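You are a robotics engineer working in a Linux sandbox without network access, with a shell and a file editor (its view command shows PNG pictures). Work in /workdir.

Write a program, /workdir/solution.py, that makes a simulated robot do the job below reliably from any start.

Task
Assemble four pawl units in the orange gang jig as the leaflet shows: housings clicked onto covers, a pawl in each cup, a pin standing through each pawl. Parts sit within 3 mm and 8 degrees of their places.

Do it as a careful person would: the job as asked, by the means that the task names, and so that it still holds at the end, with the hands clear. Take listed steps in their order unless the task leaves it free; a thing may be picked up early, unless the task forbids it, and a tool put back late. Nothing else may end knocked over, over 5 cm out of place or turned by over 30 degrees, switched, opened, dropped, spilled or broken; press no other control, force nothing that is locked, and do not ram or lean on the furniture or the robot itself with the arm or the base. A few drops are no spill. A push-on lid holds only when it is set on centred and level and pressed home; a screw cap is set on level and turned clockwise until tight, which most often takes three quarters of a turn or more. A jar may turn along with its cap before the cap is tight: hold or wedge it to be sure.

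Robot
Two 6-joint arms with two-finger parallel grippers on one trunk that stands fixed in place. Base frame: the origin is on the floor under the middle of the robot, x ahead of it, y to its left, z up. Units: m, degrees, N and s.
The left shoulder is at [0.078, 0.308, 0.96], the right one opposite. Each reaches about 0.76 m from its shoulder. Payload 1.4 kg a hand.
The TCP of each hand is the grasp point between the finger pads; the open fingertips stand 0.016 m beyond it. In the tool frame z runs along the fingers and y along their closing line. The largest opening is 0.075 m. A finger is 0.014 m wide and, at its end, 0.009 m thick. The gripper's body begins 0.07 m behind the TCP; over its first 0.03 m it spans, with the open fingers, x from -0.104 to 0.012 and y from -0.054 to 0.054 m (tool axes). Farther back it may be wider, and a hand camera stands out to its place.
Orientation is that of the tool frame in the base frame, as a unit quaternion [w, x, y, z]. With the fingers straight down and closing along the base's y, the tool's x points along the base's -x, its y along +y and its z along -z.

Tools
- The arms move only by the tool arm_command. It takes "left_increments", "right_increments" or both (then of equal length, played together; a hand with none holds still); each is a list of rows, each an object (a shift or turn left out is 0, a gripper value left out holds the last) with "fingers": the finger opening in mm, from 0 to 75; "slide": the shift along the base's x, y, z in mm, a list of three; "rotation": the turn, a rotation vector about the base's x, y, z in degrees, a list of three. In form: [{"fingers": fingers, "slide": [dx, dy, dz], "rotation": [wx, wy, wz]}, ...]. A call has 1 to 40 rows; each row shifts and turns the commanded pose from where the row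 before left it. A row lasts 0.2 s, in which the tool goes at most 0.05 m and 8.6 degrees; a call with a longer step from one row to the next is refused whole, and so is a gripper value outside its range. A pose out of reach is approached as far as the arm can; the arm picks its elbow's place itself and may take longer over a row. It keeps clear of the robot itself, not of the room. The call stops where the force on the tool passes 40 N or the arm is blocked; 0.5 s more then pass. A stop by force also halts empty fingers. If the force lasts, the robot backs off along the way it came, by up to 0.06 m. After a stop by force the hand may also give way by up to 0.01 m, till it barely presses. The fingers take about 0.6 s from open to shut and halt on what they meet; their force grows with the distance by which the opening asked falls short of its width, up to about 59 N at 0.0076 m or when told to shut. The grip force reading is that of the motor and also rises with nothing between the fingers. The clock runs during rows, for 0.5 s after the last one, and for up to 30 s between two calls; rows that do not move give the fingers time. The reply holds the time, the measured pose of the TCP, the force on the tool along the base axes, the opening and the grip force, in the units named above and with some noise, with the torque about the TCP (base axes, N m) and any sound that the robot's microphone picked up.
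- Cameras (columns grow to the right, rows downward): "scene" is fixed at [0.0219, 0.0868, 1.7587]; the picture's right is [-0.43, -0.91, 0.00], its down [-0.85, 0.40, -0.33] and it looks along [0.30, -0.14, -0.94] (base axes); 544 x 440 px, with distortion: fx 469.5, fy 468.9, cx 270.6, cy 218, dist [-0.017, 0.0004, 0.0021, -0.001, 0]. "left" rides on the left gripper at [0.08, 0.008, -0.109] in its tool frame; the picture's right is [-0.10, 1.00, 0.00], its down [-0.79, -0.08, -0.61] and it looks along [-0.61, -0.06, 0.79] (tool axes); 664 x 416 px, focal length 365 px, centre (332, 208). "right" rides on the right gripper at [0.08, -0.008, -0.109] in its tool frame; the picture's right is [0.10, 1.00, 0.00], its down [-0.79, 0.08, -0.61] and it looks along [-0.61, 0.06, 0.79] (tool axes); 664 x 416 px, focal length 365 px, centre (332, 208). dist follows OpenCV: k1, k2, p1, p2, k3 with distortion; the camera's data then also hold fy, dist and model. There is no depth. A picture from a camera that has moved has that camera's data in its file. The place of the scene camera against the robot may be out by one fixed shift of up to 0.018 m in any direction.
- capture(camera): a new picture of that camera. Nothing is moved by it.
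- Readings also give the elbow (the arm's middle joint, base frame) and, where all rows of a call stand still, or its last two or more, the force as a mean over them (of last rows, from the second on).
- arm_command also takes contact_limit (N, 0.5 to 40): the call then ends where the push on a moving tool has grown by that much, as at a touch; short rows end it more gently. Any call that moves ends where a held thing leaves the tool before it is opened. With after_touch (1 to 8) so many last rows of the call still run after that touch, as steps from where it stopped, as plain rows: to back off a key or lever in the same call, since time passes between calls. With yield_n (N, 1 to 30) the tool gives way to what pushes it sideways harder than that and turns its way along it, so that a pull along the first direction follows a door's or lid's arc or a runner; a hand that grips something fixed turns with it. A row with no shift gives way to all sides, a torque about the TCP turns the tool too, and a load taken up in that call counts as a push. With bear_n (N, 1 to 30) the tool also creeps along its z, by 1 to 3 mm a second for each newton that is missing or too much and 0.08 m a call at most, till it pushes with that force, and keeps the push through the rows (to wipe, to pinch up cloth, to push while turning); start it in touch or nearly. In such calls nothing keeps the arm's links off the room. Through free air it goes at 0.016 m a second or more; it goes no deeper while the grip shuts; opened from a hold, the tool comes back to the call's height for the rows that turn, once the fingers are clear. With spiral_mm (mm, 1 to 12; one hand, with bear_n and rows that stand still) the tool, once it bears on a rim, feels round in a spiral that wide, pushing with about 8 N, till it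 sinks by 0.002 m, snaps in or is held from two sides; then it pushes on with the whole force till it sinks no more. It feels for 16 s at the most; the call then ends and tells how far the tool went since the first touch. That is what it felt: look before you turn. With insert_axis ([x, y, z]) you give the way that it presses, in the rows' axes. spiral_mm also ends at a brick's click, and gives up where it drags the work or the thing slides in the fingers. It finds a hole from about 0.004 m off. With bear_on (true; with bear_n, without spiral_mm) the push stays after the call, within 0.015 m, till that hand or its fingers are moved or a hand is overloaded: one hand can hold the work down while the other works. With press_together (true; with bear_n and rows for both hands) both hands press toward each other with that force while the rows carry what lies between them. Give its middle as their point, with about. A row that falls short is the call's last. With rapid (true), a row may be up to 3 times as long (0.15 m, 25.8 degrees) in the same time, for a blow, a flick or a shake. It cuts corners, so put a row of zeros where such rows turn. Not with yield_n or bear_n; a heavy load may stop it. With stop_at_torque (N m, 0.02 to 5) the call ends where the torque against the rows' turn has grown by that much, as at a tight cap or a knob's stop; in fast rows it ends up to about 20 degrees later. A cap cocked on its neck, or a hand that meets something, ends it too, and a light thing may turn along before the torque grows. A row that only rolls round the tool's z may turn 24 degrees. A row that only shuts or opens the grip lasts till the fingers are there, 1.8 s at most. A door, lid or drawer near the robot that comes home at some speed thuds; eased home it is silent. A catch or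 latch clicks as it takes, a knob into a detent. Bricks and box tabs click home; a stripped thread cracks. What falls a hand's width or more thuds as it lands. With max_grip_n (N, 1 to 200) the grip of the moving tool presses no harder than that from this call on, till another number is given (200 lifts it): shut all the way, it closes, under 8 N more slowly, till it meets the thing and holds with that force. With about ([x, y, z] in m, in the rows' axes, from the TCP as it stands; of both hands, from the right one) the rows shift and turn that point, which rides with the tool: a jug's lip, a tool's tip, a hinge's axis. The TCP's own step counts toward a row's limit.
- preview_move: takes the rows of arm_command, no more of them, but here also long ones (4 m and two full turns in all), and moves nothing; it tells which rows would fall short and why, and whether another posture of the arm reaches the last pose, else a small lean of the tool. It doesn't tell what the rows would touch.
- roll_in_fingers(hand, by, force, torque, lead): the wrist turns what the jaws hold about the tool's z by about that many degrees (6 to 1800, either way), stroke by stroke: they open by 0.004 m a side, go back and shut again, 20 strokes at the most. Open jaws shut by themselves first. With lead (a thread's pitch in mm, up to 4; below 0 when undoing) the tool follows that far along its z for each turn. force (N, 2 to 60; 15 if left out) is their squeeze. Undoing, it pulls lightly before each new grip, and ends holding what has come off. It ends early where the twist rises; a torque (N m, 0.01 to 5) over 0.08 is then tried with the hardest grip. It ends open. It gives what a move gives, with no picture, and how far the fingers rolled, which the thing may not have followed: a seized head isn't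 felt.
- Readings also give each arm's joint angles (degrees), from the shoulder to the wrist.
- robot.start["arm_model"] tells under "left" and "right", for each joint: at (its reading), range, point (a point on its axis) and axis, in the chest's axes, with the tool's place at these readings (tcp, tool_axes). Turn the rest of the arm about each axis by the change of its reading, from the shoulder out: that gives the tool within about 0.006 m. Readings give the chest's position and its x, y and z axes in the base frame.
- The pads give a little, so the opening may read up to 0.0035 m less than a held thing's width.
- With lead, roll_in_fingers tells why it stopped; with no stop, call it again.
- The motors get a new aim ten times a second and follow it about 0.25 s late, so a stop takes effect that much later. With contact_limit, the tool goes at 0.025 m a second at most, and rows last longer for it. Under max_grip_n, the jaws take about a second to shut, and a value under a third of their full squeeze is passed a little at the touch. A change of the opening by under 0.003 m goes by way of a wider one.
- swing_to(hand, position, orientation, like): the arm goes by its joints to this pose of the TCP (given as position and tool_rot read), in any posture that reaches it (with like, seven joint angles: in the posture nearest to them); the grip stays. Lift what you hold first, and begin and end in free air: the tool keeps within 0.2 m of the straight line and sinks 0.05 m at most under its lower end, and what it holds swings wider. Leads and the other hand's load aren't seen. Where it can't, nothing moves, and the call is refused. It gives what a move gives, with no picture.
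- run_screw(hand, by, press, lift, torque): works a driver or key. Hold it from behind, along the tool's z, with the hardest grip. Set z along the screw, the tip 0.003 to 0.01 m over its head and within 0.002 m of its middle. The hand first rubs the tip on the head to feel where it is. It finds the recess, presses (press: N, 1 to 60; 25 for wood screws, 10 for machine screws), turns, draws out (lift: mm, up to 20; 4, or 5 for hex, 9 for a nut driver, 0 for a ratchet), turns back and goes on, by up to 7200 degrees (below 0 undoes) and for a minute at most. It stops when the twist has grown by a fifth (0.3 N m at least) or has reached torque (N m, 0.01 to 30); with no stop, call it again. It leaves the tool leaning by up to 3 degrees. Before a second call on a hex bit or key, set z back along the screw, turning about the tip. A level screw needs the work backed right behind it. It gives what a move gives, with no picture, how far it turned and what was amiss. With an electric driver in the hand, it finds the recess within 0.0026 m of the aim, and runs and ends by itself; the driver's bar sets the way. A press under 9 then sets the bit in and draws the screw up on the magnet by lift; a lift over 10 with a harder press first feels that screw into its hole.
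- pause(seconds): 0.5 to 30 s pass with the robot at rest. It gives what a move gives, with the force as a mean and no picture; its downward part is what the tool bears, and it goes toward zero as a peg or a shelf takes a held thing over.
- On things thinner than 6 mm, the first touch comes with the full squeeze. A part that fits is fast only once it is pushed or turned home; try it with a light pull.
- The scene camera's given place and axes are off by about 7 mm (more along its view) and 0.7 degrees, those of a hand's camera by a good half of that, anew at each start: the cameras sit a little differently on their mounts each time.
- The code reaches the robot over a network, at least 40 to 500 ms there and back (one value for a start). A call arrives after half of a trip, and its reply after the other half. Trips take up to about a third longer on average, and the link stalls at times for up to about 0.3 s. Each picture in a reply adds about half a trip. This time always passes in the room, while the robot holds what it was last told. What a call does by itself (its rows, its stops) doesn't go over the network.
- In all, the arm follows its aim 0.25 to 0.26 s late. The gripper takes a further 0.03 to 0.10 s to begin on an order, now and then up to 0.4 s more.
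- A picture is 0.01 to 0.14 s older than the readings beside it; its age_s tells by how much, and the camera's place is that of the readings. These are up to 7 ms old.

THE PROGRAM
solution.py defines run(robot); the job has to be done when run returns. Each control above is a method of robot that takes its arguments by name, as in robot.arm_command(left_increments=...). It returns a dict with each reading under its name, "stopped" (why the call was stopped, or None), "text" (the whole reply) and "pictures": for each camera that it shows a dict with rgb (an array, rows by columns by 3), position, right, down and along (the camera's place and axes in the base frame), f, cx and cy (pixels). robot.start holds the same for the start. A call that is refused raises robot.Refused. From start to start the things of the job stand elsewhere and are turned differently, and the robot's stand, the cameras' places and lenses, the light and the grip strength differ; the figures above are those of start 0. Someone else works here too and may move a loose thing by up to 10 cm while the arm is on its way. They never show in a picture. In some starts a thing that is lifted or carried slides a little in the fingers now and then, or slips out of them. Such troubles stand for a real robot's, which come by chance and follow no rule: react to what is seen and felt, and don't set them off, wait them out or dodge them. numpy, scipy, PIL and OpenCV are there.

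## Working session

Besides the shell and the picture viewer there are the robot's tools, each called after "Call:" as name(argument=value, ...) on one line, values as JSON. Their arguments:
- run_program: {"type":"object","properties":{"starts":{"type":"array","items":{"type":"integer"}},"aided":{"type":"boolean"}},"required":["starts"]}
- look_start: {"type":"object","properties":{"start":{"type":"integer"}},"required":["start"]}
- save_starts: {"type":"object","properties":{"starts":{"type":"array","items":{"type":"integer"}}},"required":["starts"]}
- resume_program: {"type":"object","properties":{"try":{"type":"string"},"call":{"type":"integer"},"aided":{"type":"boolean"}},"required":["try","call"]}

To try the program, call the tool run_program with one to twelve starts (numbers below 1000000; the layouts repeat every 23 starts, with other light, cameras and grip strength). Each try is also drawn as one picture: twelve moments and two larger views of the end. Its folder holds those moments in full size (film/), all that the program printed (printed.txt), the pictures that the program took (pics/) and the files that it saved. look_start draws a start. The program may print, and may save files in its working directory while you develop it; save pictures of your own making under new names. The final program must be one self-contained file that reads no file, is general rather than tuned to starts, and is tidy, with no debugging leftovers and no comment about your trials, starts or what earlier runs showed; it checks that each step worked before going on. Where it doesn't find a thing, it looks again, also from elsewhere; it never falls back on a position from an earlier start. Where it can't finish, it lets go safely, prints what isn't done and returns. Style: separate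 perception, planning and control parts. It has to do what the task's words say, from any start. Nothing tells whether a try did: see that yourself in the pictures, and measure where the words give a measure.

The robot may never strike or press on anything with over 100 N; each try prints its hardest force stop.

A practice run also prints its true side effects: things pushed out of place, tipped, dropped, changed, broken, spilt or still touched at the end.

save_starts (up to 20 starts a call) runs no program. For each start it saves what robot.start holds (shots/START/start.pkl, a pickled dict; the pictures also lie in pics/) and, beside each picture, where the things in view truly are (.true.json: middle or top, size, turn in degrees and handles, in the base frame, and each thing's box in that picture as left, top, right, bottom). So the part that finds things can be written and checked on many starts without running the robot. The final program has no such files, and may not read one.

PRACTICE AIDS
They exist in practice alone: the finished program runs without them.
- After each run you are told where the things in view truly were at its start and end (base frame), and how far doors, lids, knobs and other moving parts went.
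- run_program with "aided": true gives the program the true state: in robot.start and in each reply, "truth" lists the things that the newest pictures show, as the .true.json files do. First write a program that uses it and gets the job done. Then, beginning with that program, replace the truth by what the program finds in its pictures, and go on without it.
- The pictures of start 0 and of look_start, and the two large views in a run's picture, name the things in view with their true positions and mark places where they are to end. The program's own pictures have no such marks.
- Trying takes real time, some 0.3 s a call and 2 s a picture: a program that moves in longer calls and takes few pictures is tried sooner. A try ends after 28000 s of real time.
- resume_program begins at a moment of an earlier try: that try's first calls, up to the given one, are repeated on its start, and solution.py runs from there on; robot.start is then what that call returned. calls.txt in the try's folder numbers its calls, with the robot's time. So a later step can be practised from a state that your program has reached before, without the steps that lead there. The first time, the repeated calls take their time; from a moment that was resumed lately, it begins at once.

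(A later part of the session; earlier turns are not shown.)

```bash
cd /workdir && ls -la . src old dev tmp | head -150 && wc -l src/* old/*
```

```text
.:
total 48
drwxr-xr-x 10 agent agent 4096 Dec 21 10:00 .
drwxr-xr-x 22 root  root  4096 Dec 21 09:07 ..
drwxr-xr-x  2 agent agent 4096 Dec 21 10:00 dev
drwxr-xr-x  2 agent agent 4096 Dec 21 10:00 old
drwxr-xr-x  2 agent agent 4096 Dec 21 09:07 pics
drwxr-xr-x  9 agent agent 4096 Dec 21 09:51 runs
drwxr-xr-x 29 agent agent 4096 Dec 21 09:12 shots
-rw-r--r--  1 agent agent 6342 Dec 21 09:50 solution.py
drwxr-xr-x  2 agent agent 4096 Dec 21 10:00 src
drwxr-xr-x  3 agent agent 4096 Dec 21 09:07 start0
drwxr-xr-x  2 agent agent 4096 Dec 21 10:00 tmp

dev:
total 92724
drwxr-xr-x  2 agent agent     4096 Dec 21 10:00 .
drwxr-xr-x 10 agent agent     4096 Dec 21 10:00 ..
-rw-r--r--  1 agent agent     4622 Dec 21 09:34 ba.py
-rw-r--r--  1 agent agent     1645 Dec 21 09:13 base0.py
-rw-r--r--  1 agent agent     3287 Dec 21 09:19 base1.py
-rw-r--r--  1 agent agent     2472 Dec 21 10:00 common.py
-rw-r--r--  1 agent agent 55801359 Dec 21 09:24 data1.pkl
-rw-r--r--  1 agent agent 39051244 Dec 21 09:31 data2.pkl
-rw-r--r--  1 agent agent      850 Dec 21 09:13 e1.py
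-rw-r--r--  1 agent agent     2514 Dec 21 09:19 e2.py
-rw-r--r--  1 agent agent     1532 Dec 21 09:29 e3.py
-rw-r--r--  1 agent agent     1525 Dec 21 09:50 e4.py
-rw-r--r--  1 agent agent     1530 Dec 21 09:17 kin.py
-rw-r--r--  1 agent agent     7103 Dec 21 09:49 models.py
-rw-r--r--  1 agent agent      841 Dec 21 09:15 mont.py
-rw-r--r--  1 agent agent      592 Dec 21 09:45 par_cover.json
-rw-r--r--  1 agent agent      178 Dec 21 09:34 par_hand.json
-rw-r--r--  1 agent agent      724 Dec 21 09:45 par_housing.json
-rw-r--r--  1 agent agent      428 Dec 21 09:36 par_jig.json
-rw-r--r--  1 agent agent      606 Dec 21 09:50 par_pawl.json
-rw-r--r--  1 agent agent       62 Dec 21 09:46 par_pin.json
-rw-r--r--  1 agent agent      147 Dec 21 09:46 par_rack.json
-rw-r--r--  1 agent agent      134 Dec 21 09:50 par_strip.json

old:
total 32
drwxr-xr-x  2 agent agent  4096 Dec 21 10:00 .
drwxr-xr-x 10 agent agent  4096 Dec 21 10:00 ..
-rw-r--r--  1 agent agent  2415 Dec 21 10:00 a_head.py
-rw-r--r--  1 agent agent  4910 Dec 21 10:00 b_shape.py
-rw-r--r--  1 agent agent 10934 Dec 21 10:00 d_track.py

src:
total 32
drwxr-xr-x  2 agent agent  4096 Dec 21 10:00 .
drwxr-xr-x 10 agent agent  4096 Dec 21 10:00 ..
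-rw-r--r--  1 agent agent  3537 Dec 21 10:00 a_head.py
-rw-r--r--  1 agent agent  6953 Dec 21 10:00 b_shape.py
-rw-r--r--  1 agent agent 10759 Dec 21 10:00 c_models.py

tmp:
total 104224
drwxr-xr-x  2 agent agent      4096 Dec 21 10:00 .
drwxr-xr-x 10 agent agent      4096 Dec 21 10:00 ..
-rw-r--r--  1 agent agent   2137056 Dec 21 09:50 a.png
-rw-r--r--  1 agent agent   1990204 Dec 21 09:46 b.png
-rw-r--r--  1 agent agent     10976 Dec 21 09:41 cal1.pkl
-rw-r--r--  1 agent agent 100800218 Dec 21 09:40 leaf.pkl
-rw-r--r--  1 agent agent   1675961 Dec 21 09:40 m.png
-rw-r--r--  1 agent agent      4010 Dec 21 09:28 poses0.pkl
-rw-r--r--  1 agent agent      4010 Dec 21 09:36 poses1.pkl
-rw-r--r--  1 agent agent       687 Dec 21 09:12 t1.py
-rw-r--r--  1 agent agent      1033 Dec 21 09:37 t10.py
-rw-r--r--  1 agent agent       977 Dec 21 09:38 t11.py
-rw-r--r--  1 agent agent       546 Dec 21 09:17 t2.py
-rw-r--r--  1 agent agent       838 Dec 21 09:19 t3.py
-rw-r--r--  1 agent agent       638 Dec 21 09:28 t4.py
-rw-r--r--  1 agent agent      1239 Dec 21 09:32 t5.py
-rw-r--r--  1 agent agent       682 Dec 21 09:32 t6.py
-rw-r--r--  1 agent agent      1683 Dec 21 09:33 t7.py
-rw-r--r--  1 agent agent       751 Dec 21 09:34 t8.py
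-rw-r--r--  1 agent agent      1973 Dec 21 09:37 t9.py
-rw-r--r--  1 agent agent       211 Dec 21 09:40 u1.py
-rw-r--r--  1 agent agent       762 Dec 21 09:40 u2.py
-rw-r--r--  1 agent agent      1470 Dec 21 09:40 u3.py
-rw-r--r--  1 agent agent      1886 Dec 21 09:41 u4.py
-rw-r--r--  1 agent agent       613 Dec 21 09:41 u5.py
-rw-r--r--  1 agent agent      1718 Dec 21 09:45 u6.py
-rw-r--r--  1 agent agent       529 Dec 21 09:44 u7.py
-rw-r--r--  1 agent agent      1463 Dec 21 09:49 u8.py
-rw-r--r--  1 agent agent       189 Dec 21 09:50 u9.py
-rw-r--r--  1 agent agent       628 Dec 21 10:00 v1.py
  120 src/a_head.py
  149 src/b_shape.py
  214 src/c_models.py
   92 old/a_head.py
  101 old/b_shape.py
  223 old/d_track.py
  899 total
```

```bash
cd /workdir && cat src/a_head.py src/b_shape.py
```

```text
"""Assemble four pawl units in the orange gang jig.

The file has five parts: geometry, models, perception, planning and control.
Lengths are in millimetres. Poses are 4x4 matrices in the world frame, which is the robot's base
frame lifted to the table top. A twist is (shift, rotation vector) in the axes of its pose.
"""
import collections
import copy
import functools
import itertools

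import cv2
import numpy as np
from scipy import ndimage
from scipy.spatial.transform import Rotation

DEG = np.pi / 180
AHEAD, LEFT, UP = np.eye(3)


# ============================================================================
# Geometry
# ============================================================================

def skew(v):
    return np.array([[0, -v[2], v[1]], [v[2], 0, -v[0]], [-v[1], v[0], 0]], float)


def unit(vectors):
    vectors = np.asarray(vectors, float)
    return vectors / np.maximum(np.linalg.norm(vectors, axis=-1, keepdims=True), 1e-12)


def turn(axis, angles):
    """Rotation matrices about a unit axis, for one angle in radians or for many."""
    k, angles = skew(axis), np.asarray(angles, float)[..., None, None]
    return np.eye(3) + np.sin(angles) * k + (1 - np.cos(angles)) * (k @ k)


def rot(vector):
    return turn(unit(vector), np.linalg.norm(vector))


def rotvec(frame):
    return Rotation.from_matrix(frame[..., :3, :3]).as_rotvec()


def orthogonal(matrix):
    u, _, vt = np.linalg.svd(matrix)
    return u @ vt


def angle_about(axis, u, v):
    """The turn about a unit axis that takes direction u to direction v."""
    return np.arctan2(np.cross(u, v) @ axis, np.sum(u * v, -1) - (u @ axis) * (v @ axis))


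def pose(position=(0, 0, 0), rotation=np.eye(3)):
    result = np.zeros(np.broadcast_shapes(np.shape(position)[:-1], np.shape(rotation)[:-2]) + (4, 4))
    result[..., :3, :3], result[..., :3, 3], result[..., 3, 3] = rotation, position, 1
    return result


def flat_pose(x, y, z, yaw=0.0):
    return pose((x, y, z), turn(UP, yaw * DEG))


def raised(frame, height):
    return pose(np.multiply.outer(height, UP)) @ frame


def inv(frame):
    back = np.swapaxes(frame[..., :3, :3], -1, -2)
    return pose(-(back @ frame[..., :3, 3:])[..., 0], back)


def apply(frame, points):
    """Carries points through one pose, or through each of many."""
    moved = np.asarray(points, float) @ np.swapaxes(frame[..., :3, :3], -1, -2)
    return moved + (frame[:3, 3] if frame.ndim == 2 else frame[..., None, :3, 3])


def from_twist(twist):
    return pose(twist[:3], rot(twist[3:]))


def to_twist(frame):
    return np.r_[frame[:3, 3], rotvec(frame)]


def adjoint(frame):
    """Carries a twist from the axes of `frame` into its parent's axes."""
    r = frame[:3, :3]
    return np.block([[r, skew(frame[:3, 3]) @ r], [np.zeros((3, 3)), r]])


def apart(first, second):
    """Distance in millimetres and angle in degrees between two poses."""
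    twist = to_twist(inv(first) @ second)
    return np.linalg.norm(twist[:3]), np.linalg.norm(twist[3:]) / DEG


def yaw_of(frame):
    return np.arctan2(frame[1, 0] - frame[0, 1], frame[0, 0] + frame[1, 1]) / DEG


def tilt_of(frame):
    return np.arccos(np.clip(frame[..., 2, 2], -1, 1)) / DEG


def spread(shift, angle):
    """Covariance of a twist from standard deviations in millimetres and degrees."""
    return np.diag(np.r_[np.broadcast_to(shift, 3), np.broadcast_to(angle, 3) * DEG] ** 2)


def grid(*axes):
    """All combinations of the given values, one to a row."""
    return np.array(list(itertools.product(*axes)), float)


# ============================================================================
# Models
# ============================================================================

def arc(x, y, radius, first, last, count):
    angles = np.linspace(first, last, count) * DEG
    return np.c_[x + radius * np.cos(angles), y + radius * np.sin(angles)]


def circle(x, y, radius, sides=24):
    return arc(x, y, radius, 0, 360, sides + 1)[:-1]


def box(x0, x1, y0, y1):
    return np.array([[x0, y0], [x1, y0], [x1, y1], [x0, y1]], float)


class Solid:
    """A counter-clockwise outline lofted from z0 to z1; a bore removes material instead.

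    `rim` names the picture cue that marks its top edge, `side` the cue of its silhouette;
    `marked` limits both to so many of the outline's first sides.
    """

    def __init__(self, outline, z0, z1, top=None, rim=None, side=None, bore=False, marked=None):
        top = outline if top is None else top
        self.low = np.c_[outline, np.full(len(outline), z0)]
        self.high = np.c_[top, np.broadcast_to(z1, len(top))]
        self.rim, self.side, self.bore, self.marked = rim, side, bore, marked

    def edges(self):
        """Yields (from, to, normal of one face, normal of the other, cue, is a rim)."""
        low, high = self.low, self.high
        low_next, high_next = np.roll(low, -1, 0), np.roll(high, -1, 0)
        faces = unit(np.cross(low_next + high_next - low - high, high + high_next - low - low_next))
        if self.bore:
            faces = -faces
        for i, face in enumerate(faces[:self.marked]):
            if self.rim or self.side:
                yield high[i], high_next[i], face, UP, self.rim or self.side, bool(self.rim)
            if self.side:
                yield low[i], low_next[i], face, -UP, self.side, False
                yield low[i], high[i], face, faces[i - 1], self.side, False

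    def skin(self, spacing):
        """Points on the solid's side faces."""
        points = []
        for share in np.linspace(0, 1, int(np.ptp(np.r_[self.low, self.high][:, 2]) / spacing) + 2):
            ring = self.low + share * (self.high - self.low)
            for start, end in zip(ring, np.roll(ring, -1, 0)):
                count = int(np.linalg.norm(end - start) / spacing) + 1
                points.append(np.linspace(start, end, count, endpoint=False))
        return np.vstack(points)


def thinned(points, spacing):
    return points[np.unique(np.round(points / spacing), axis=0, return_index=True)[1]]


class Shape:
    """A rigid model: a distance field for sight lines and clearance, and edges to find it by."""

    def __init__(self, solids, voxel, spacing, dark=False):
        self.solids, self.voxel, self.spacing, self.dark = solids, voxel, spacing, dark
        self.corners = np.vstack([ring for s in solids if not s.bore for ring in (s.low, s.high)])
        self.low = self.corners.min(0) - 2 * voxel
        self.high = self.corners.max(0) + 2 * voxel
        self.middle = (self.low + self.high) / 2
        self.radius = np.linalg.norm(self.corners - self.middle, axis=1).max()
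        self.skin = thinned(np.vstack([s.skin(2 * spacing) for s in solids if not s.bore]), 2 * spacing)
        self.field = ndimage.distance_transform_edt(self._voxels() == 0, voxel).astype(np.float32)
        self._sample_edges()

    def _voxels(self):
        voxels = np.zeros(np.ceil((self.high - self.low) / self.voxel).astype(int)[::-1] + 1, np.uint8)
        for solid in self.solids:
            z0, z1 = solid.low[0, 2], solid.high[:, 2].min()
            for k, layer in enumerate(voxels):
                share = (self.low[2] + k * self.voxel - z0) / (z1 - z0)
                if -1e-6 <= share <= 1 + solid.bore * self.voxel / (z1 - z0):
                    outline = (solid.low + share * (solid.high - solid.low) - self.low)[:, :2]
                    cells = np.round(outline / self.voxel * 16).astype(np.int32)
                    cv2.fillPoly(layer, [cells], int(not solid.bore), shift=4)
        return voxels

    def _sample_edges(self):
        rows, cues = [], []
        for solid in self.solids:
            for start, end, first, second, cue, rim in solid.edges():
                length = np.linalg.norm(end - start)
                count = max(1, round(length / self.spacing))
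                for share in (np.arange(count) + 0.5) / count:
                    rows.append(np.r_[start + share * (end - start), unit(end - start),
                                      first, second, rim, length / count])
                    cues.append(cue)
        table = np.array(rows).reshape(-1, 14)
        beside = table[:, :3] + 1.6 * self.voxel * (table[:, 6:9] * (1, 1, 0) - 0.5 * UP)
        open_air = (table[:, 12] == 0) | (self.distance(beside) > 0)
        table, self.cues = table[open_air], np.array(cues)[open_air]
        self.points, self.tangents, self.first, self.second = np.split(table[:, :12], 4, axis=1)
        self.rim, self.length = table[:, 12] > 0, table[:, 13]

    def distance(self, points):
        """Distance of points from the shape, to about half a voxel; zero inside it."""
        cells = (points - self.low) / self.voxel
        near = np.clip(cells, 0, np.array(self.field.shape[::-1]) - 1)
        x, y, z = np.moveaxis((near + 0.5).astype(int), -1, 0)
        return np.hypot(self.field[z, y, x], np.linalg.norm(cells - near, axis=-1) * self.voxel)

    def bounds(self):
        return self.low, self.high

    def blocks(self, eye, directions, far):
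        """Whether rays from `eye` meet the shape before the distances `far`."""
        with np.errstate(divide="ignore", invalid="ignore"):
            a, b = ((corner - eye) / directions for corner in self.bounds())
        reach = np.maximum(np.minimum(a, b).max(1), 0)
        leave = np.minimum(np.maximum(a, b).min(1), far)
        hit = np.zeros(len(directions), bool)
        rays = np.nonzero(leave > reach)[0]
        while len(rays):
            steps = reach[rays] + np.arange(6)[:, None] * self.voxel
            free = self.distance(eye + np.minimum(steps, leave[rays])[..., None] * directions[rays])
            hit[rays] = (free == 0).any(0)
            reach[rays] = steps[-1] + np.maximum(free[-1] - self.voxel, self.voxel)
            rays = rays[~hit[rays] & (reach[rays] < leave[rays])]
        return hit


class Jaws(Shape):
    """The hand in its tool frame. It is modelled at one opening and stretched to any other."""

    GAP = 6.0
    stretch = 0.0

    def opened(self, width):
        jaws = copy.copy(self)
        jaws.stretch = (width - self.GAP) / 2
        jaws.points = self.points + np.sign(self.points) * LEFT * jaws.stretch
        return jaws

    def distance(self, points):
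        side = points[..., 1:2]
        return super().distance(points - np.sign(side) * np.minimum(np.abs(side), self.stretch) * LEFT)

    def bounds(self):
        return self.low - self.stretch * LEFT, self.high + self.stretch * LEFT
```

```bash
cd /workdir && cat src/c_models.py old/d_track.py
```

```text
# The jig and the parts share their axes when assembled: x runs to the far, wavy edge, and the
# origin of a cover or housing lies on its post's axis, level with its lowest point.
PLATE = 12.0
STATIONS = ((52, -50), (52, 50), (-52, -50), (-52, 50))
SLOTS = (-66, -22, 22, 66)
CUP = (-25.45, 16.97)
BODY_RADIUS = 29.03
LUGS = ((39.9, 32.0), (34.7, 32.0), (30.5, -32.0), (11.87, -32.0), (-23.4, -21.88))
WAVE = np.c_[[33.3, 35.8, 37.5, 38.9, 39.9, 40.6, 40.6, 40.3, 40.3, 40.9, 41.7, 43.1, 44.3, 44.0],
             [-29, -25.5, -21.4, -16.3, -10.2, -3.1, 4.1, 10.2, 16.3, 19.4, 21.9, 24.4, 27, 29]]
PAWL_FLANK = np.array([(8.9, 1.5), (7.5, 2.4), (4.2, 4.2), (1.6, 5.7), (-1.8, 5.9), (-4.3, 7.55),
                       (-5.73, 7.5), (-5.0, 3.4), (-5.7, 1.75)])
PIN_LENGTH = 25.0

# Sections of a finger: z, back, front, and the inner and outer face beyond half the opening.
FINGER = ((-60, -80, 6.45, 5.1, 25), (-52.9, -72.1, 6.45, 5.1, 25),
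          (-10.2, -27.9, 5.9, 0.54, 7.54), (16, -6.3, 6, 0, 2.7))


def finger_solids(sections, opening):
    for sign in (1, -1):
        rings = [box(back, front, *sorted(sign * (opening / 2 + np.array(faces))))
                 for _, back, front, *faces in sections]
        for k in range(len(rings) - 1):
            yield Solid(rings[k], sections[k][0], sections[k + 1][0], rings[k + 1],
                        side="dark" if k else None)


def hand_shape():
    palm = Solid(box(-104, 12, -29, 29), -75, -57)
    return Jaws([*finger_solids(FINGER, Jaws.GAP), palm], 0.8, 1.5, dark=True)


def jig_shape():
    solids = [Solid(box(-101.85, 101.85, -99.9, 99.9), 0, PLATE - 0.7, rim="orange")]
    upright = functools.partial(Solid, z0=PLATE - 0.7, side="on orange")
    solids += [upright(circle(x, y, 3.8, 16), z1=PLATE + 0.8) for x, y in grid((-94, 94), (-92, 92))]
    for x, y in STATIONS:
        solids += [
            upright(circle(x, y, 12.8), z1=PLATE + 14),
            upright(box(x + 13.3, x + 20.75, y - 11.7, y + 11.7), z1=PLATE + 13.4),
            upright(circle(x - 27.67, y + 18.44, 3.08, 12), z1=PLATE + 19.7, rim="white"),
            Solid(circle(x, y, 8.58), PLATE + 14, PLATE + 29.6, side="any"),
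            Solid(circle(x, y, 8.58), PLATE + 29.6, PLATE + 34.8, circle(x, y, 5.3), rim="white")]
        for guide in ((x + 21.17, y + 32.2), (x + 21.17, y - 32.2)):
            solids += [
                upright(circle(*guide, 2.41, 12), z1=PLATE + 22.4),
                Solid(circle(*guide, 2.41, 12), PLATE + 22.4, PLATE + 27.9, circle(*guide, 0.5, 12),
                      side="any")]
    return Shape(solids, 0.9, 1.5)


def bolted_strip(rim):
    bolts = [Solid(circle(14, y, 4, 16), rim, 8.7, side="dark") for y in (-82, 82)]
    return [Solid(box(-19.87, 19.87, -87.93, 87.93), 0, rim, rim="blue"), *bolts]


def strip_shape():
    solids = bolted_strip(7.2) + [Solid(box(-19.3, 19.3, -87.3, 87.3), 7, 8)]
    for y in SLOTS:
        solids += [Solid(circle(0, y, 4.5, 16), 8, 16, side="any"), Solid(circle(0, y, 1.2, 8), 16, 20)]
    return Shape(solids, 0.5, 1.5)


def rack_shape():
    solids = bolted_strip(7.6) + [Solid(box(-8, 8, -80, 80), 7.6, 17.1, rim="any")]
    solids += [Solid(circle(0, y, 2.25, 12), 8, 17.1, rim="blue", bore=True) for y in SLOTS]
    return Shape(solids, 0.5, 1.5)


def leaflet_shape():
    """The stand, with the origin in the middle of its front foot."""
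    return Shape([Solid(box(0, 193, -210, 210), 0, 267, box(92, 101, -210, 210))], 5, 15)


def lug_solids(places, z0, z1, around=(0, 0)):
    for x, y in places:
        outward = unit((0, y) if x > 0 else np.subtract((x, y), around))
        heading = np.arctan2(outward[1], outward[0]) / DEG
        end = arc(x, y, 2.3, heading - 90, heading + 90, 7)
        yield Solid(np.vstack([end[0] - 3.2 * outward, end, end[-1] - 3.2 * outward]), z0, z1, rim="white")
        yield Solid(circle(x, y, 0.86, 6), z0, z1, rim="white", bore=True)


def shell_solids(z0, z1, lip_z0, lip_heights):
    """The plate that cover and housing share, and its wavy edge."""
    heights = np.interp(WAVE[:, 1], np.linspace(-29, 29, 5), lip_heights)
    yield Solid(np.vstack([arc(0, 0, BODY_RADIUS - 1, 90, 270, 25), WAVE * (1, 0.965) - (1.5, 0)]), z0, z1)
    yield Solid(np.vstack([WAVE, WAVE[::-1] - (2, 0)]), lip_z0, np.r_[heights, heights[::-1]],
                rim="white", marked=len(WAVE) - 1)


def wall_outline(left_end, right_end):
    outer, inner = (np.vstack([[(left_end, r)], arc(0, 0, r, 90, 270, 25), [(right_end, -r)]])
                    for r in (BODY_RADIUS, BODY_RADIUS - 1.5))
    return np.vstack([outer, inner[::-1]])


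def cover_shape():
    return Shape([*shell_solids(11.5, 13.7, 13.5, (15.6, 16.7, 17.0, 16.6, 17.8)),
                  Solid(wall_outline(44, 33), 11.5, 18.4, rim="white", marked=26),
                  *lug_solids((*LUGS, (-20.07, 25.07)), 15.3, 18.3),
                  Solid(circle(0, 0, 9.65), 11, 13.7, rim="white", bore=True)], 0.5, 1.2)


def housing_shape():
    return Shape([*shell_solids(0, 7.5, 0, (8.9, 8.2, 8.0, 8.25, 7.4)),
                  Solid(wall_outline(25, 25), 0, 7.95, rim="white", marked=26),
                  *lug_solids(LUGS, 0, 2.95),
                  *lug_solids(((-21.84, 30.37), (-37.4, 23.88), (-36.75, 9.05)), 0, 14.35, CUP),
                  Solid(circle(0, 0, 11.22), 7, 34.35, rim="white"),
                  Solid(circle(*CUP, 12.25), 0, 15.3, rim="white"),
                  Solid(circle(0, 0, 9.77), 0, 34.35, rim="white", bore=True),
                  Solid(circle(*CUP, 10.81), 8.4, 15.3, rim="white", bore=True),
                  Solid(circle(*CUP, 1.3, 8), 0, 8.4, rim="white", bore=True)], 0.5, 1.2)


def pawl_shape():
    """The pawl stands on its flat side, with the broad lobe along x."""
    outline = np.vstack([[(9.57, 0)], PAWL_FLANK, [(-5.93, 0)], PAWL_FLANK[::-1] * (1, -1)])
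    return Shape([Solid(outline, 0, 3.16, side="dark"),
                  Solid(circle(0, 0, 3.8, 20), 3.16, 9.52, side="dark")], 0.25, 0.7, dark=True)


def pin_shape():
    shank = circle(0, 0, 1.48, 12)
    return Shape([Solid(circle(0, 0, 0.6, 12), 0, 2.5, shank, side="any"),
                  Solid(shank, 2.5, PIN_LENGTH - 2, side="any"),
                  Solid(circle(0, 0, 2.46, 16), PIN_LENGTH - 2, PIN_LENGTH, side="white")], 0.25, 0.8)


@functools.cache
def shape_of(kind):
    return {"hand": hand_shape, "jig": jig_shape, "strip": strip_shape, "rack": rack_shape,
            "leaflet": leaflet_shape, "cover": cover_shape, "housing": housing_shape,
            "pawl": pawl_shape, "pin": pin_shape}[kind]()


class Chain:
    """The nominal kinematics of one arm: a slewing joint, three pitch joints, yaw and roll."""

    def __init__(self, start, side):
        model = start["arm_model"][side]
        used = np.linalg.norm(model["axis"], axis=1) > 0.5
        chest = pose(1000 * np.array(start["chest position"]), orthogonal(np.transpose(start["chest axes"])))
        self.home = np.array(model["at"])[used] * DEG
        self.limits = np.array(model["range"])[used].T * DEG
        self.points = apply(chest, 1000 * np.array(model["point"])[used])
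        self.axes = unit(np.array(model["axis"])[used] @ chest[:3, :3].T)
        self.tool = chest @ pose(1000 * np.array(model["tcp"]), orthogonal(np.transpose(model["tool_axes"])))
        self.wrist = self.points[4] + self.axes[4] * ((self.points[5] - self.points[4]) @ self.axes[4])

    def motions(self, joints):
        """How each link has moved from its home pose, for one posture or for many."""
        motion, result = np.eye(4), []
        for axis, point, angle in zip(self.axes, self.points, np.moveaxis(joints - self.home, -1, 0)):
            rotation = turn(axis, angle)
            motion = motion @ pose(point - rotation @ point, rotation)
            result.append(motion)
        return result

    def forward(self, joints):
        return self.motions(joints)[-1] @ self.tool

    def screws(self, joints):
        """A point on each joint's axis, and the axis."""
        motions = self.motions(joints)
        return (np.array([apply(m, point) for m, point in zip(motions, self.points)]),
                np.array([m[:3, :3] @ axis for m, axis in zip(motions, self.axes)]))

    def inverse(self, tool):
        """The posture for one tool pose or for many; not a number where it is out of reach."""
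        slew, pitch, _, _, yaw, roll = self.axes
        base, shoulder, elbow, hand = self.points[:4]
        motion = tool @ inv(self.tool)
        q1 = angle_about(slew, self.wrist - base, motion[..., :3, :3] @ self.wrist + motion[..., :3, 3] - base)
        back = turn(slew, -q1)
        motion = pose(base - back @ base, back) @ motion
        rotation = motion[..., :3, :3]
        pointing = rotation @ roll
        q5 = (np.arcsin(np.clip(pointing @ pitch, -1, 1)) - np.arcsin(roll @ pitch)) \
            * np.sign(np.cross(yaw, roll) @ pitch)
        total = angle_about(pitch, turn(yaw, q5) @ roll, pointing)
        rest = turn(yaw, -q5) @ turn(pitch, -total) @ rotation
        q6 = angle_about(roll, yaw, rest @ yaw)
        reach = rotation @ self.wrist + motion[..., :3, 3] - turn(pitch, total) @ (self.wrist - hand) - shoulder
        upper, fore = elbow - shoulder, hand - elbow
        cosine = (np.sum(reach ** 2, -1) - upper @ upper - fore @ fore) \
            / (2 * np.linalg.norm(upper) * np.linalg.norm(fore))
        q3 = np.arccos(np.where(np.abs(cosine) <= 1, cosine, np.nan)) - angle_about(pitch, upper, fore)
        q2 = angle_about(pitch, upper + turn(pitch, q3) @ fore, reach)
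        joints = self.home + np.stack([q1, q2, q3, total - q2 - q3, q5, q6], -1)
        return (joints + np.pi) % (2 * np.pi) - np.pi

    def posture(self, tool):
        """The posture for one tool pose, with the model's rounding errors worked out."""
        return self.inverse(tool @ inv(self.forward(self.inverse(tool))) @ tool)

    def slack(self, joints):
        """Degrees from the nearest joint limit or the stretched elbow; negative if unreachable."""
        gaps = np.minimum(joints - self.limits[0], self.limits[1] - joints) / DEG
        gaps[..., 2] = (gaps[..., 2] - 8) / 2
        return np.nan_to_num(gaps.min(-1), nan=-90)

    def loads(self, joints):
        """The torque that the links' weight puts on each joint, roughly, in newton metres."""
        points, axes = self.screws(joints)
        masses = ((1, (points[1] + points[2]) / 2, 1.2), (2, (points[2] + points[3]) / 2, 1.0),
                  (3, points[4], 0.45), (4, points[5], 0.4),
                  (5, apply(self.forward(joints), (-40, 0, -90)), 0.7))
        return sum((np.arange(6) <= link) * (np.cross(centre - points, -0.00981 * mass * UP) * axes).sum(1)
                   for link, centre, mass in masses)



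# ============================================================================
# Perception
# ============================================================================

class Body:
    """A shape with an estimated pose; a carried body's pose is given in the camera's axes."""

    def __init__(self, name, shape, frame, cov=None, carried=False):
        self.name, self.shape, self.pose, self.carried = name, shape, frame, carried
        self.cov = np.zeros((6, 6)) if cov is None else cov

    @property
    def position(self):
        return self.pose[:3, 3]


class View:
    """One picture, with the camera's estimated pose and its covariance in the camera's axes."""

    def __init__(self, picture, frame=None, cov=None):
        self.rgb = np.asarray(picture["rgb"], np.float32)
        self.focal = np.array([picture["f"], picture.get("fy") or picture["f"]], float)
        self.centre = np.array([picture["cx"], picture["cy"]], float) - 0.5
        dist = picture.get("dist")
        self.dist = np.zeros(5) if dist is None else np.asarray(dist, float)
        self.size = np.array(self.rgb.shape[1::-1])
        self.pose = camera_pose(picture) if frame is None else frame
        self.cov = np.zeros((6, 6)) if cov is None else cov
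        self._cues = {}

    def pixels(self, points):
        """Projects points given in the camera's axes."""
        xy = points[..., :2] / np.maximum(points[..., 2:], 1e-3)
        if self.dist.any():
            k1, k2, p1, p2, k3 = self.dist[:5]
            x, y = xy[..., 0], xy[..., 1]
            r2 = np.minimum(x * x + y * y, 2.0)
            radial = 1 + r2 * (k1 + r2 * (k2 + r2 * k3))
            xy = np.stack([x * radial + 2 * p1 * x * y + p2 * (r2 + 2 * x * x),
                           y * radial + 2 * p2 * x * y + p1 * (r2 + 2 * y * y)], -1)
        return xy * self.focal + self.centre

    def project(self, points):
        return self.pixels(apply(inv(self.pose), points))

    def inside(self, pixels, margin=0):
        return np.all((pixels >= margin) & (pixels <= self.size - 1 - margin), axis=-1)

    def to_camera(self, body):
        return body.pose if body.carried else inv(self.pose) @ body.pose

    def cue(self, name):
        """A grey picture in which the named material is brighter than what lies around it."""
        if name not in self._cues:
            red, green, blue = np.moveaxis(self.rgb, -1, 0)
            self._cues[name] = np.ascontiguousarray({
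                "white": lambda: (red + green + blue) / 6 + self.rgb.min(-1) / 2,
                "orange": lambda: red,
                "blue": lambda: (green + blue) / 2,
                "dark": lambda: -(green + blue + red / 2) / 2.5,
                "on orange": lambda: -red,
                "any": lambda: (red + green + blue) / 3,
            }[name]())
        return self._cues[name]


def camera_pose(picture):
    axes = np.c_[picture["right"], picture["down"], picture["along"]]
    u, _, vt = np.linalg.svd(axes)
    return pose(1000 * np.asarray(picture["position"], float), u @ vt)


def sample(image, pixels):
    pixels = np.asarray(pixels, np.float32)
    return cv2.remap(image, pixels[..., 0], pixels[..., 1], cv2.INTER_LINEAR,
                     borderMode=cv2.BORDER_REPLICATE)


def hidden(view, points, bodies, beyond=False):
    """Whether bodies lie in front of points (camera's axes), or anywhere on their sight lines."""
    distance = np.linalg.norm(points, axis=1)
    rays = points / distance[:, None]
    blocked = np.zeros(len(points), bool)
    for body in bodies:
        back = inv(view.to_camera(body))
        free = np.nonzero(~blocked)[0]
        far = np.inf if beyond else distance[free]
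        blocked[free] = body.shape.blocks(back[:3, 3], rays[free] @ back[:3, :3].T, far)
    return blocked


class Edges:
    """The edge samples of one body that a view can show."""

    def __init__(self, view, body, scene):
        shape, frame = body.shape, view.to_camera(body)
        turn = frame[:3, :3].T
        points = apply(frame, shape.points)
        first, second = shape.first @ turn, shape.second @ turn
        facing_first, facing_second = (first * points).sum(1) < 0, (second * points).sum(1) < 0
        usable = np.where(shape.rim, facing_second, facing_first != facing_second)
        usable &= (points[:, 2] > 15) & view.inside(view.pixels(points), 4)
        index = np.nonzero(usable)[0]
        points, rim = points[index], shape.rim[index, None]
        across = unit(np.cross(points, shape.tangents[index] @ turn))
        flank = np.where(rim, shape.first[index] * (1, 1, 0) @ turn, first[index] + second[index])
        across *= np.sign((across * flank).sum(1))[:, None]
        lift = 1.3 * shape.voxel
        outer = points + lift * np.where(rim, unit(flank) * 0.5 + second[index], across)
        others = [other for other in scene if other is not body]
        keep = ~hidden(view, outer - 0.5 * lift * unit(points), [body])
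        keep[keep] &= ~hidden(view, outer[keep] * 0.99, others)
        near = [other for other in others if other.carried]
        for side in (-1, 1):
            beside = points[keep] * (0.99 + 0 * side) + side * 0.008 * points[keep, 2:] * across[keep]
            keep[keep] &= ~hidden(view, beside, near)
        if shape.dark:
            dark = [other for other in others if other.shape.dark] + [body]
            beside = points + np.maximum(1.5 * lift, 0.004 * points[:, 2:]) * across
            keep[keep] &= ~hidden(view, beside[keep], dark, beyond=True)
        self.view, self.body, self.index = view, body, index[keep]
        self.across = across[keep] @ turn.T
        self.cues = shape.cues[self.index]
        self.update()

    def update(self):
        """Projects the samples anew; `by_body` and `by_camera` give pixel shifts per twist."""
        view, shape = self.view, self.body.shape
        frame = view.to_camera(self.body)
        turn = frame[:3, :3]
        local = shape.points[self.index]
        points = apply(frame, local)
        self.pixels = view.pixels(points)
        along = view.pixels(points + 0.1 * shape.tangents[self.index] @ turn.T) - self.pixels
        outward = view.pixels(points + 0.1 * self.across @ turn.T) - self.pixels
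        normals = unit(along[:, ::-1] * (1, -1))
        self.normals = normals * np.where((normals * outward).sum(1) < 0, -1, 1)[:, None]
        self.extent = np.linalg.norm(along, axis=1) * 10 * shape.length[self.index]
        scaled = self.normals * view.focal / points[:, 2:]
        gradient = np.c_[scaled, -(scaled * points[:, :2]).sum(1) / points[:, 2]]
        self.by_point = gradient @ turn
        self.by_body = np.c_[self.by_point, np.cross(local, self.by_point)]
        self.by_camera = -np.c_[gradient, np.cross(points, gradient)] * (not self.body.carried)

    def search(self, reach):
        """Offset, in pixels along the normal, and strength of the likeliest edge at each sample."""
        count = len(self.index)
        if not count:
            return np.zeros(0), np.zeros(0)
        reach = np.broadcast_to(reach, count)
        half = int(2 * reach.max()) + 6
        offsets = np.arange(-half, half + 1) * 0.5
        line = self.pixels[:, None] + offsets[:, None] * self.normals[:, None]
        sideways = (self.normals[:, ::-1] * (1, -1) * np.minimum(self.extent / 3, 1.5)[:, None])[:, None]
        profile = np.zeros(line.shape[:2], np.float32)
        for cue in set(self.cues):
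            rows = self.cues == cue
            profile[rows] = sum(sample(self.view.cue(cue), line[rows] + k * sideways[rows])
                                for k in (-1, 0, 1)) / 3
        slope = -2 * gaussian_filter1d(profile, 1.2, axis=1, order=1)
        slope[self.cues == "any"] = np.abs(slope[self.cues == "any"])
        contrast = slope / (np.abs(gaussian_filter1d(profile, 3, axis=1)) + 25)
        peak = np.zeros(slope.shape, bool)
        peak[:, 1:-1] = (slope[:, 1:-1] >= slope[:, :-2]) & (slope[:, 1:-1] > slope[:, 2:])
        peak &= (np.abs(offsets) <= reach[:, None]) & self.view.inside(line, 1)
        merit = peak * np.sqrt(np.clip(contrast, 0, 0.4)) * np.exp(-(offsets / reach[:, None]) ** 2)
        rows, best = np.arange(count), np.clip(merit.argmax(1), 1, 2 * half - 1)
        before, at, after = (slope[rows, best + k] for k in (-1, 0, 1))
        fine = np.clip((before - after) / np.minimum(before - 2 * at + after, -1e-6) / 2, -1, 1)
        strength = np.clip((contrast[rows, best] - 0.025) / 0.07, 0, 1) * (merit[rows, best] > 0)
        return offsets[best] + 0.5 * fine, strength


def cov_root(cov):
    values, vectors = np.linalg.eigh(cov)
    return vectors * np.sqrt(np.maximum(values, 0))


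def fit(view, bodies, scene, reaches=(10, 7, 5, 3.5, 2.5, 2, 2)):
    """Refines the poses of camera and bodies until the bodies' edges lie on the picture's.

    Returns, for each body, the share of its visible edge that was found, and that edge's length.
    """
    nodes = [view] + list(bodies)
    priors = [node.pose for node in nodes]
    roots = [cov_root(node.cov) for node in nodes]
    state = np.zeros(6 * len(nodes))
    edges, information = [], np.eye(len(state))
    for step, reach in enumerate(reaches):
        if step in (0, len(reaches) // 2):
            edges = [Edges(view, body, scene) for body in bodies]
        blocks = []
        for k, edge in enumerate(edges, 1):
            rows = np.zeros((len(edge.index), len(state)))
            rows[:, :6] = edge.by_camera @ roots[0]
            rows[:, 6 * k:6 * k + 6] = edge.by_body @ roots[k]
            offsets, strength = edge.search(np.clip(3 * np.linalg.norm(rows, axis=1), 2, reach))
            weights = strength * edge.extent / 3 / max(1.0, edge.extent.sum() / 600) ** 0.5
            blocks.append((rows, offsets, weights))
        rows, offsets, weights = (np.concatenate(part) for part in zip(*blocks))
        change = np.zeros(len(state))
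        for scale in reach * np.array([0.6, 0.4, 0.3, 0.25]):
            robust = weights / (1 + ((offsets - rows @ change) / scale) ** 2) ** 2 / max(0.5, reach / 4) ** 2
            information = np.eye(len(state)) + rows.T @ (rows * robust[:, None])
            change = np.linalg.solve(information, rows.T @ (robust * offsets) - state)
        state += change
        for node, prior, root, part in zip(nodes, priors, roots, state.reshape(-1, 6)):
            node.pose = prior @ from_twist(root @ part)
        for edge in edges:
            edge.update()
    posterior = np.linalg.inv(information)
    for k, (node, root) in enumerate(zip(nodes, roots)):
        node.cov = root @ posterior[6 * k:6 * k + 6, 6 * k:6 * k + 6] @ root.T
    return [agreement(edge) for edge in edges]


def agreement(edges):
    offsets, strength = edges.search(2.0)
    length = edges.extent.sum()
    found = (edges.extent * np.minimum(1, 2 * strength) * np.exp(-(offsets / 1.2) ** 2)).sum()
    return found / max(length, 1e-6), length
```

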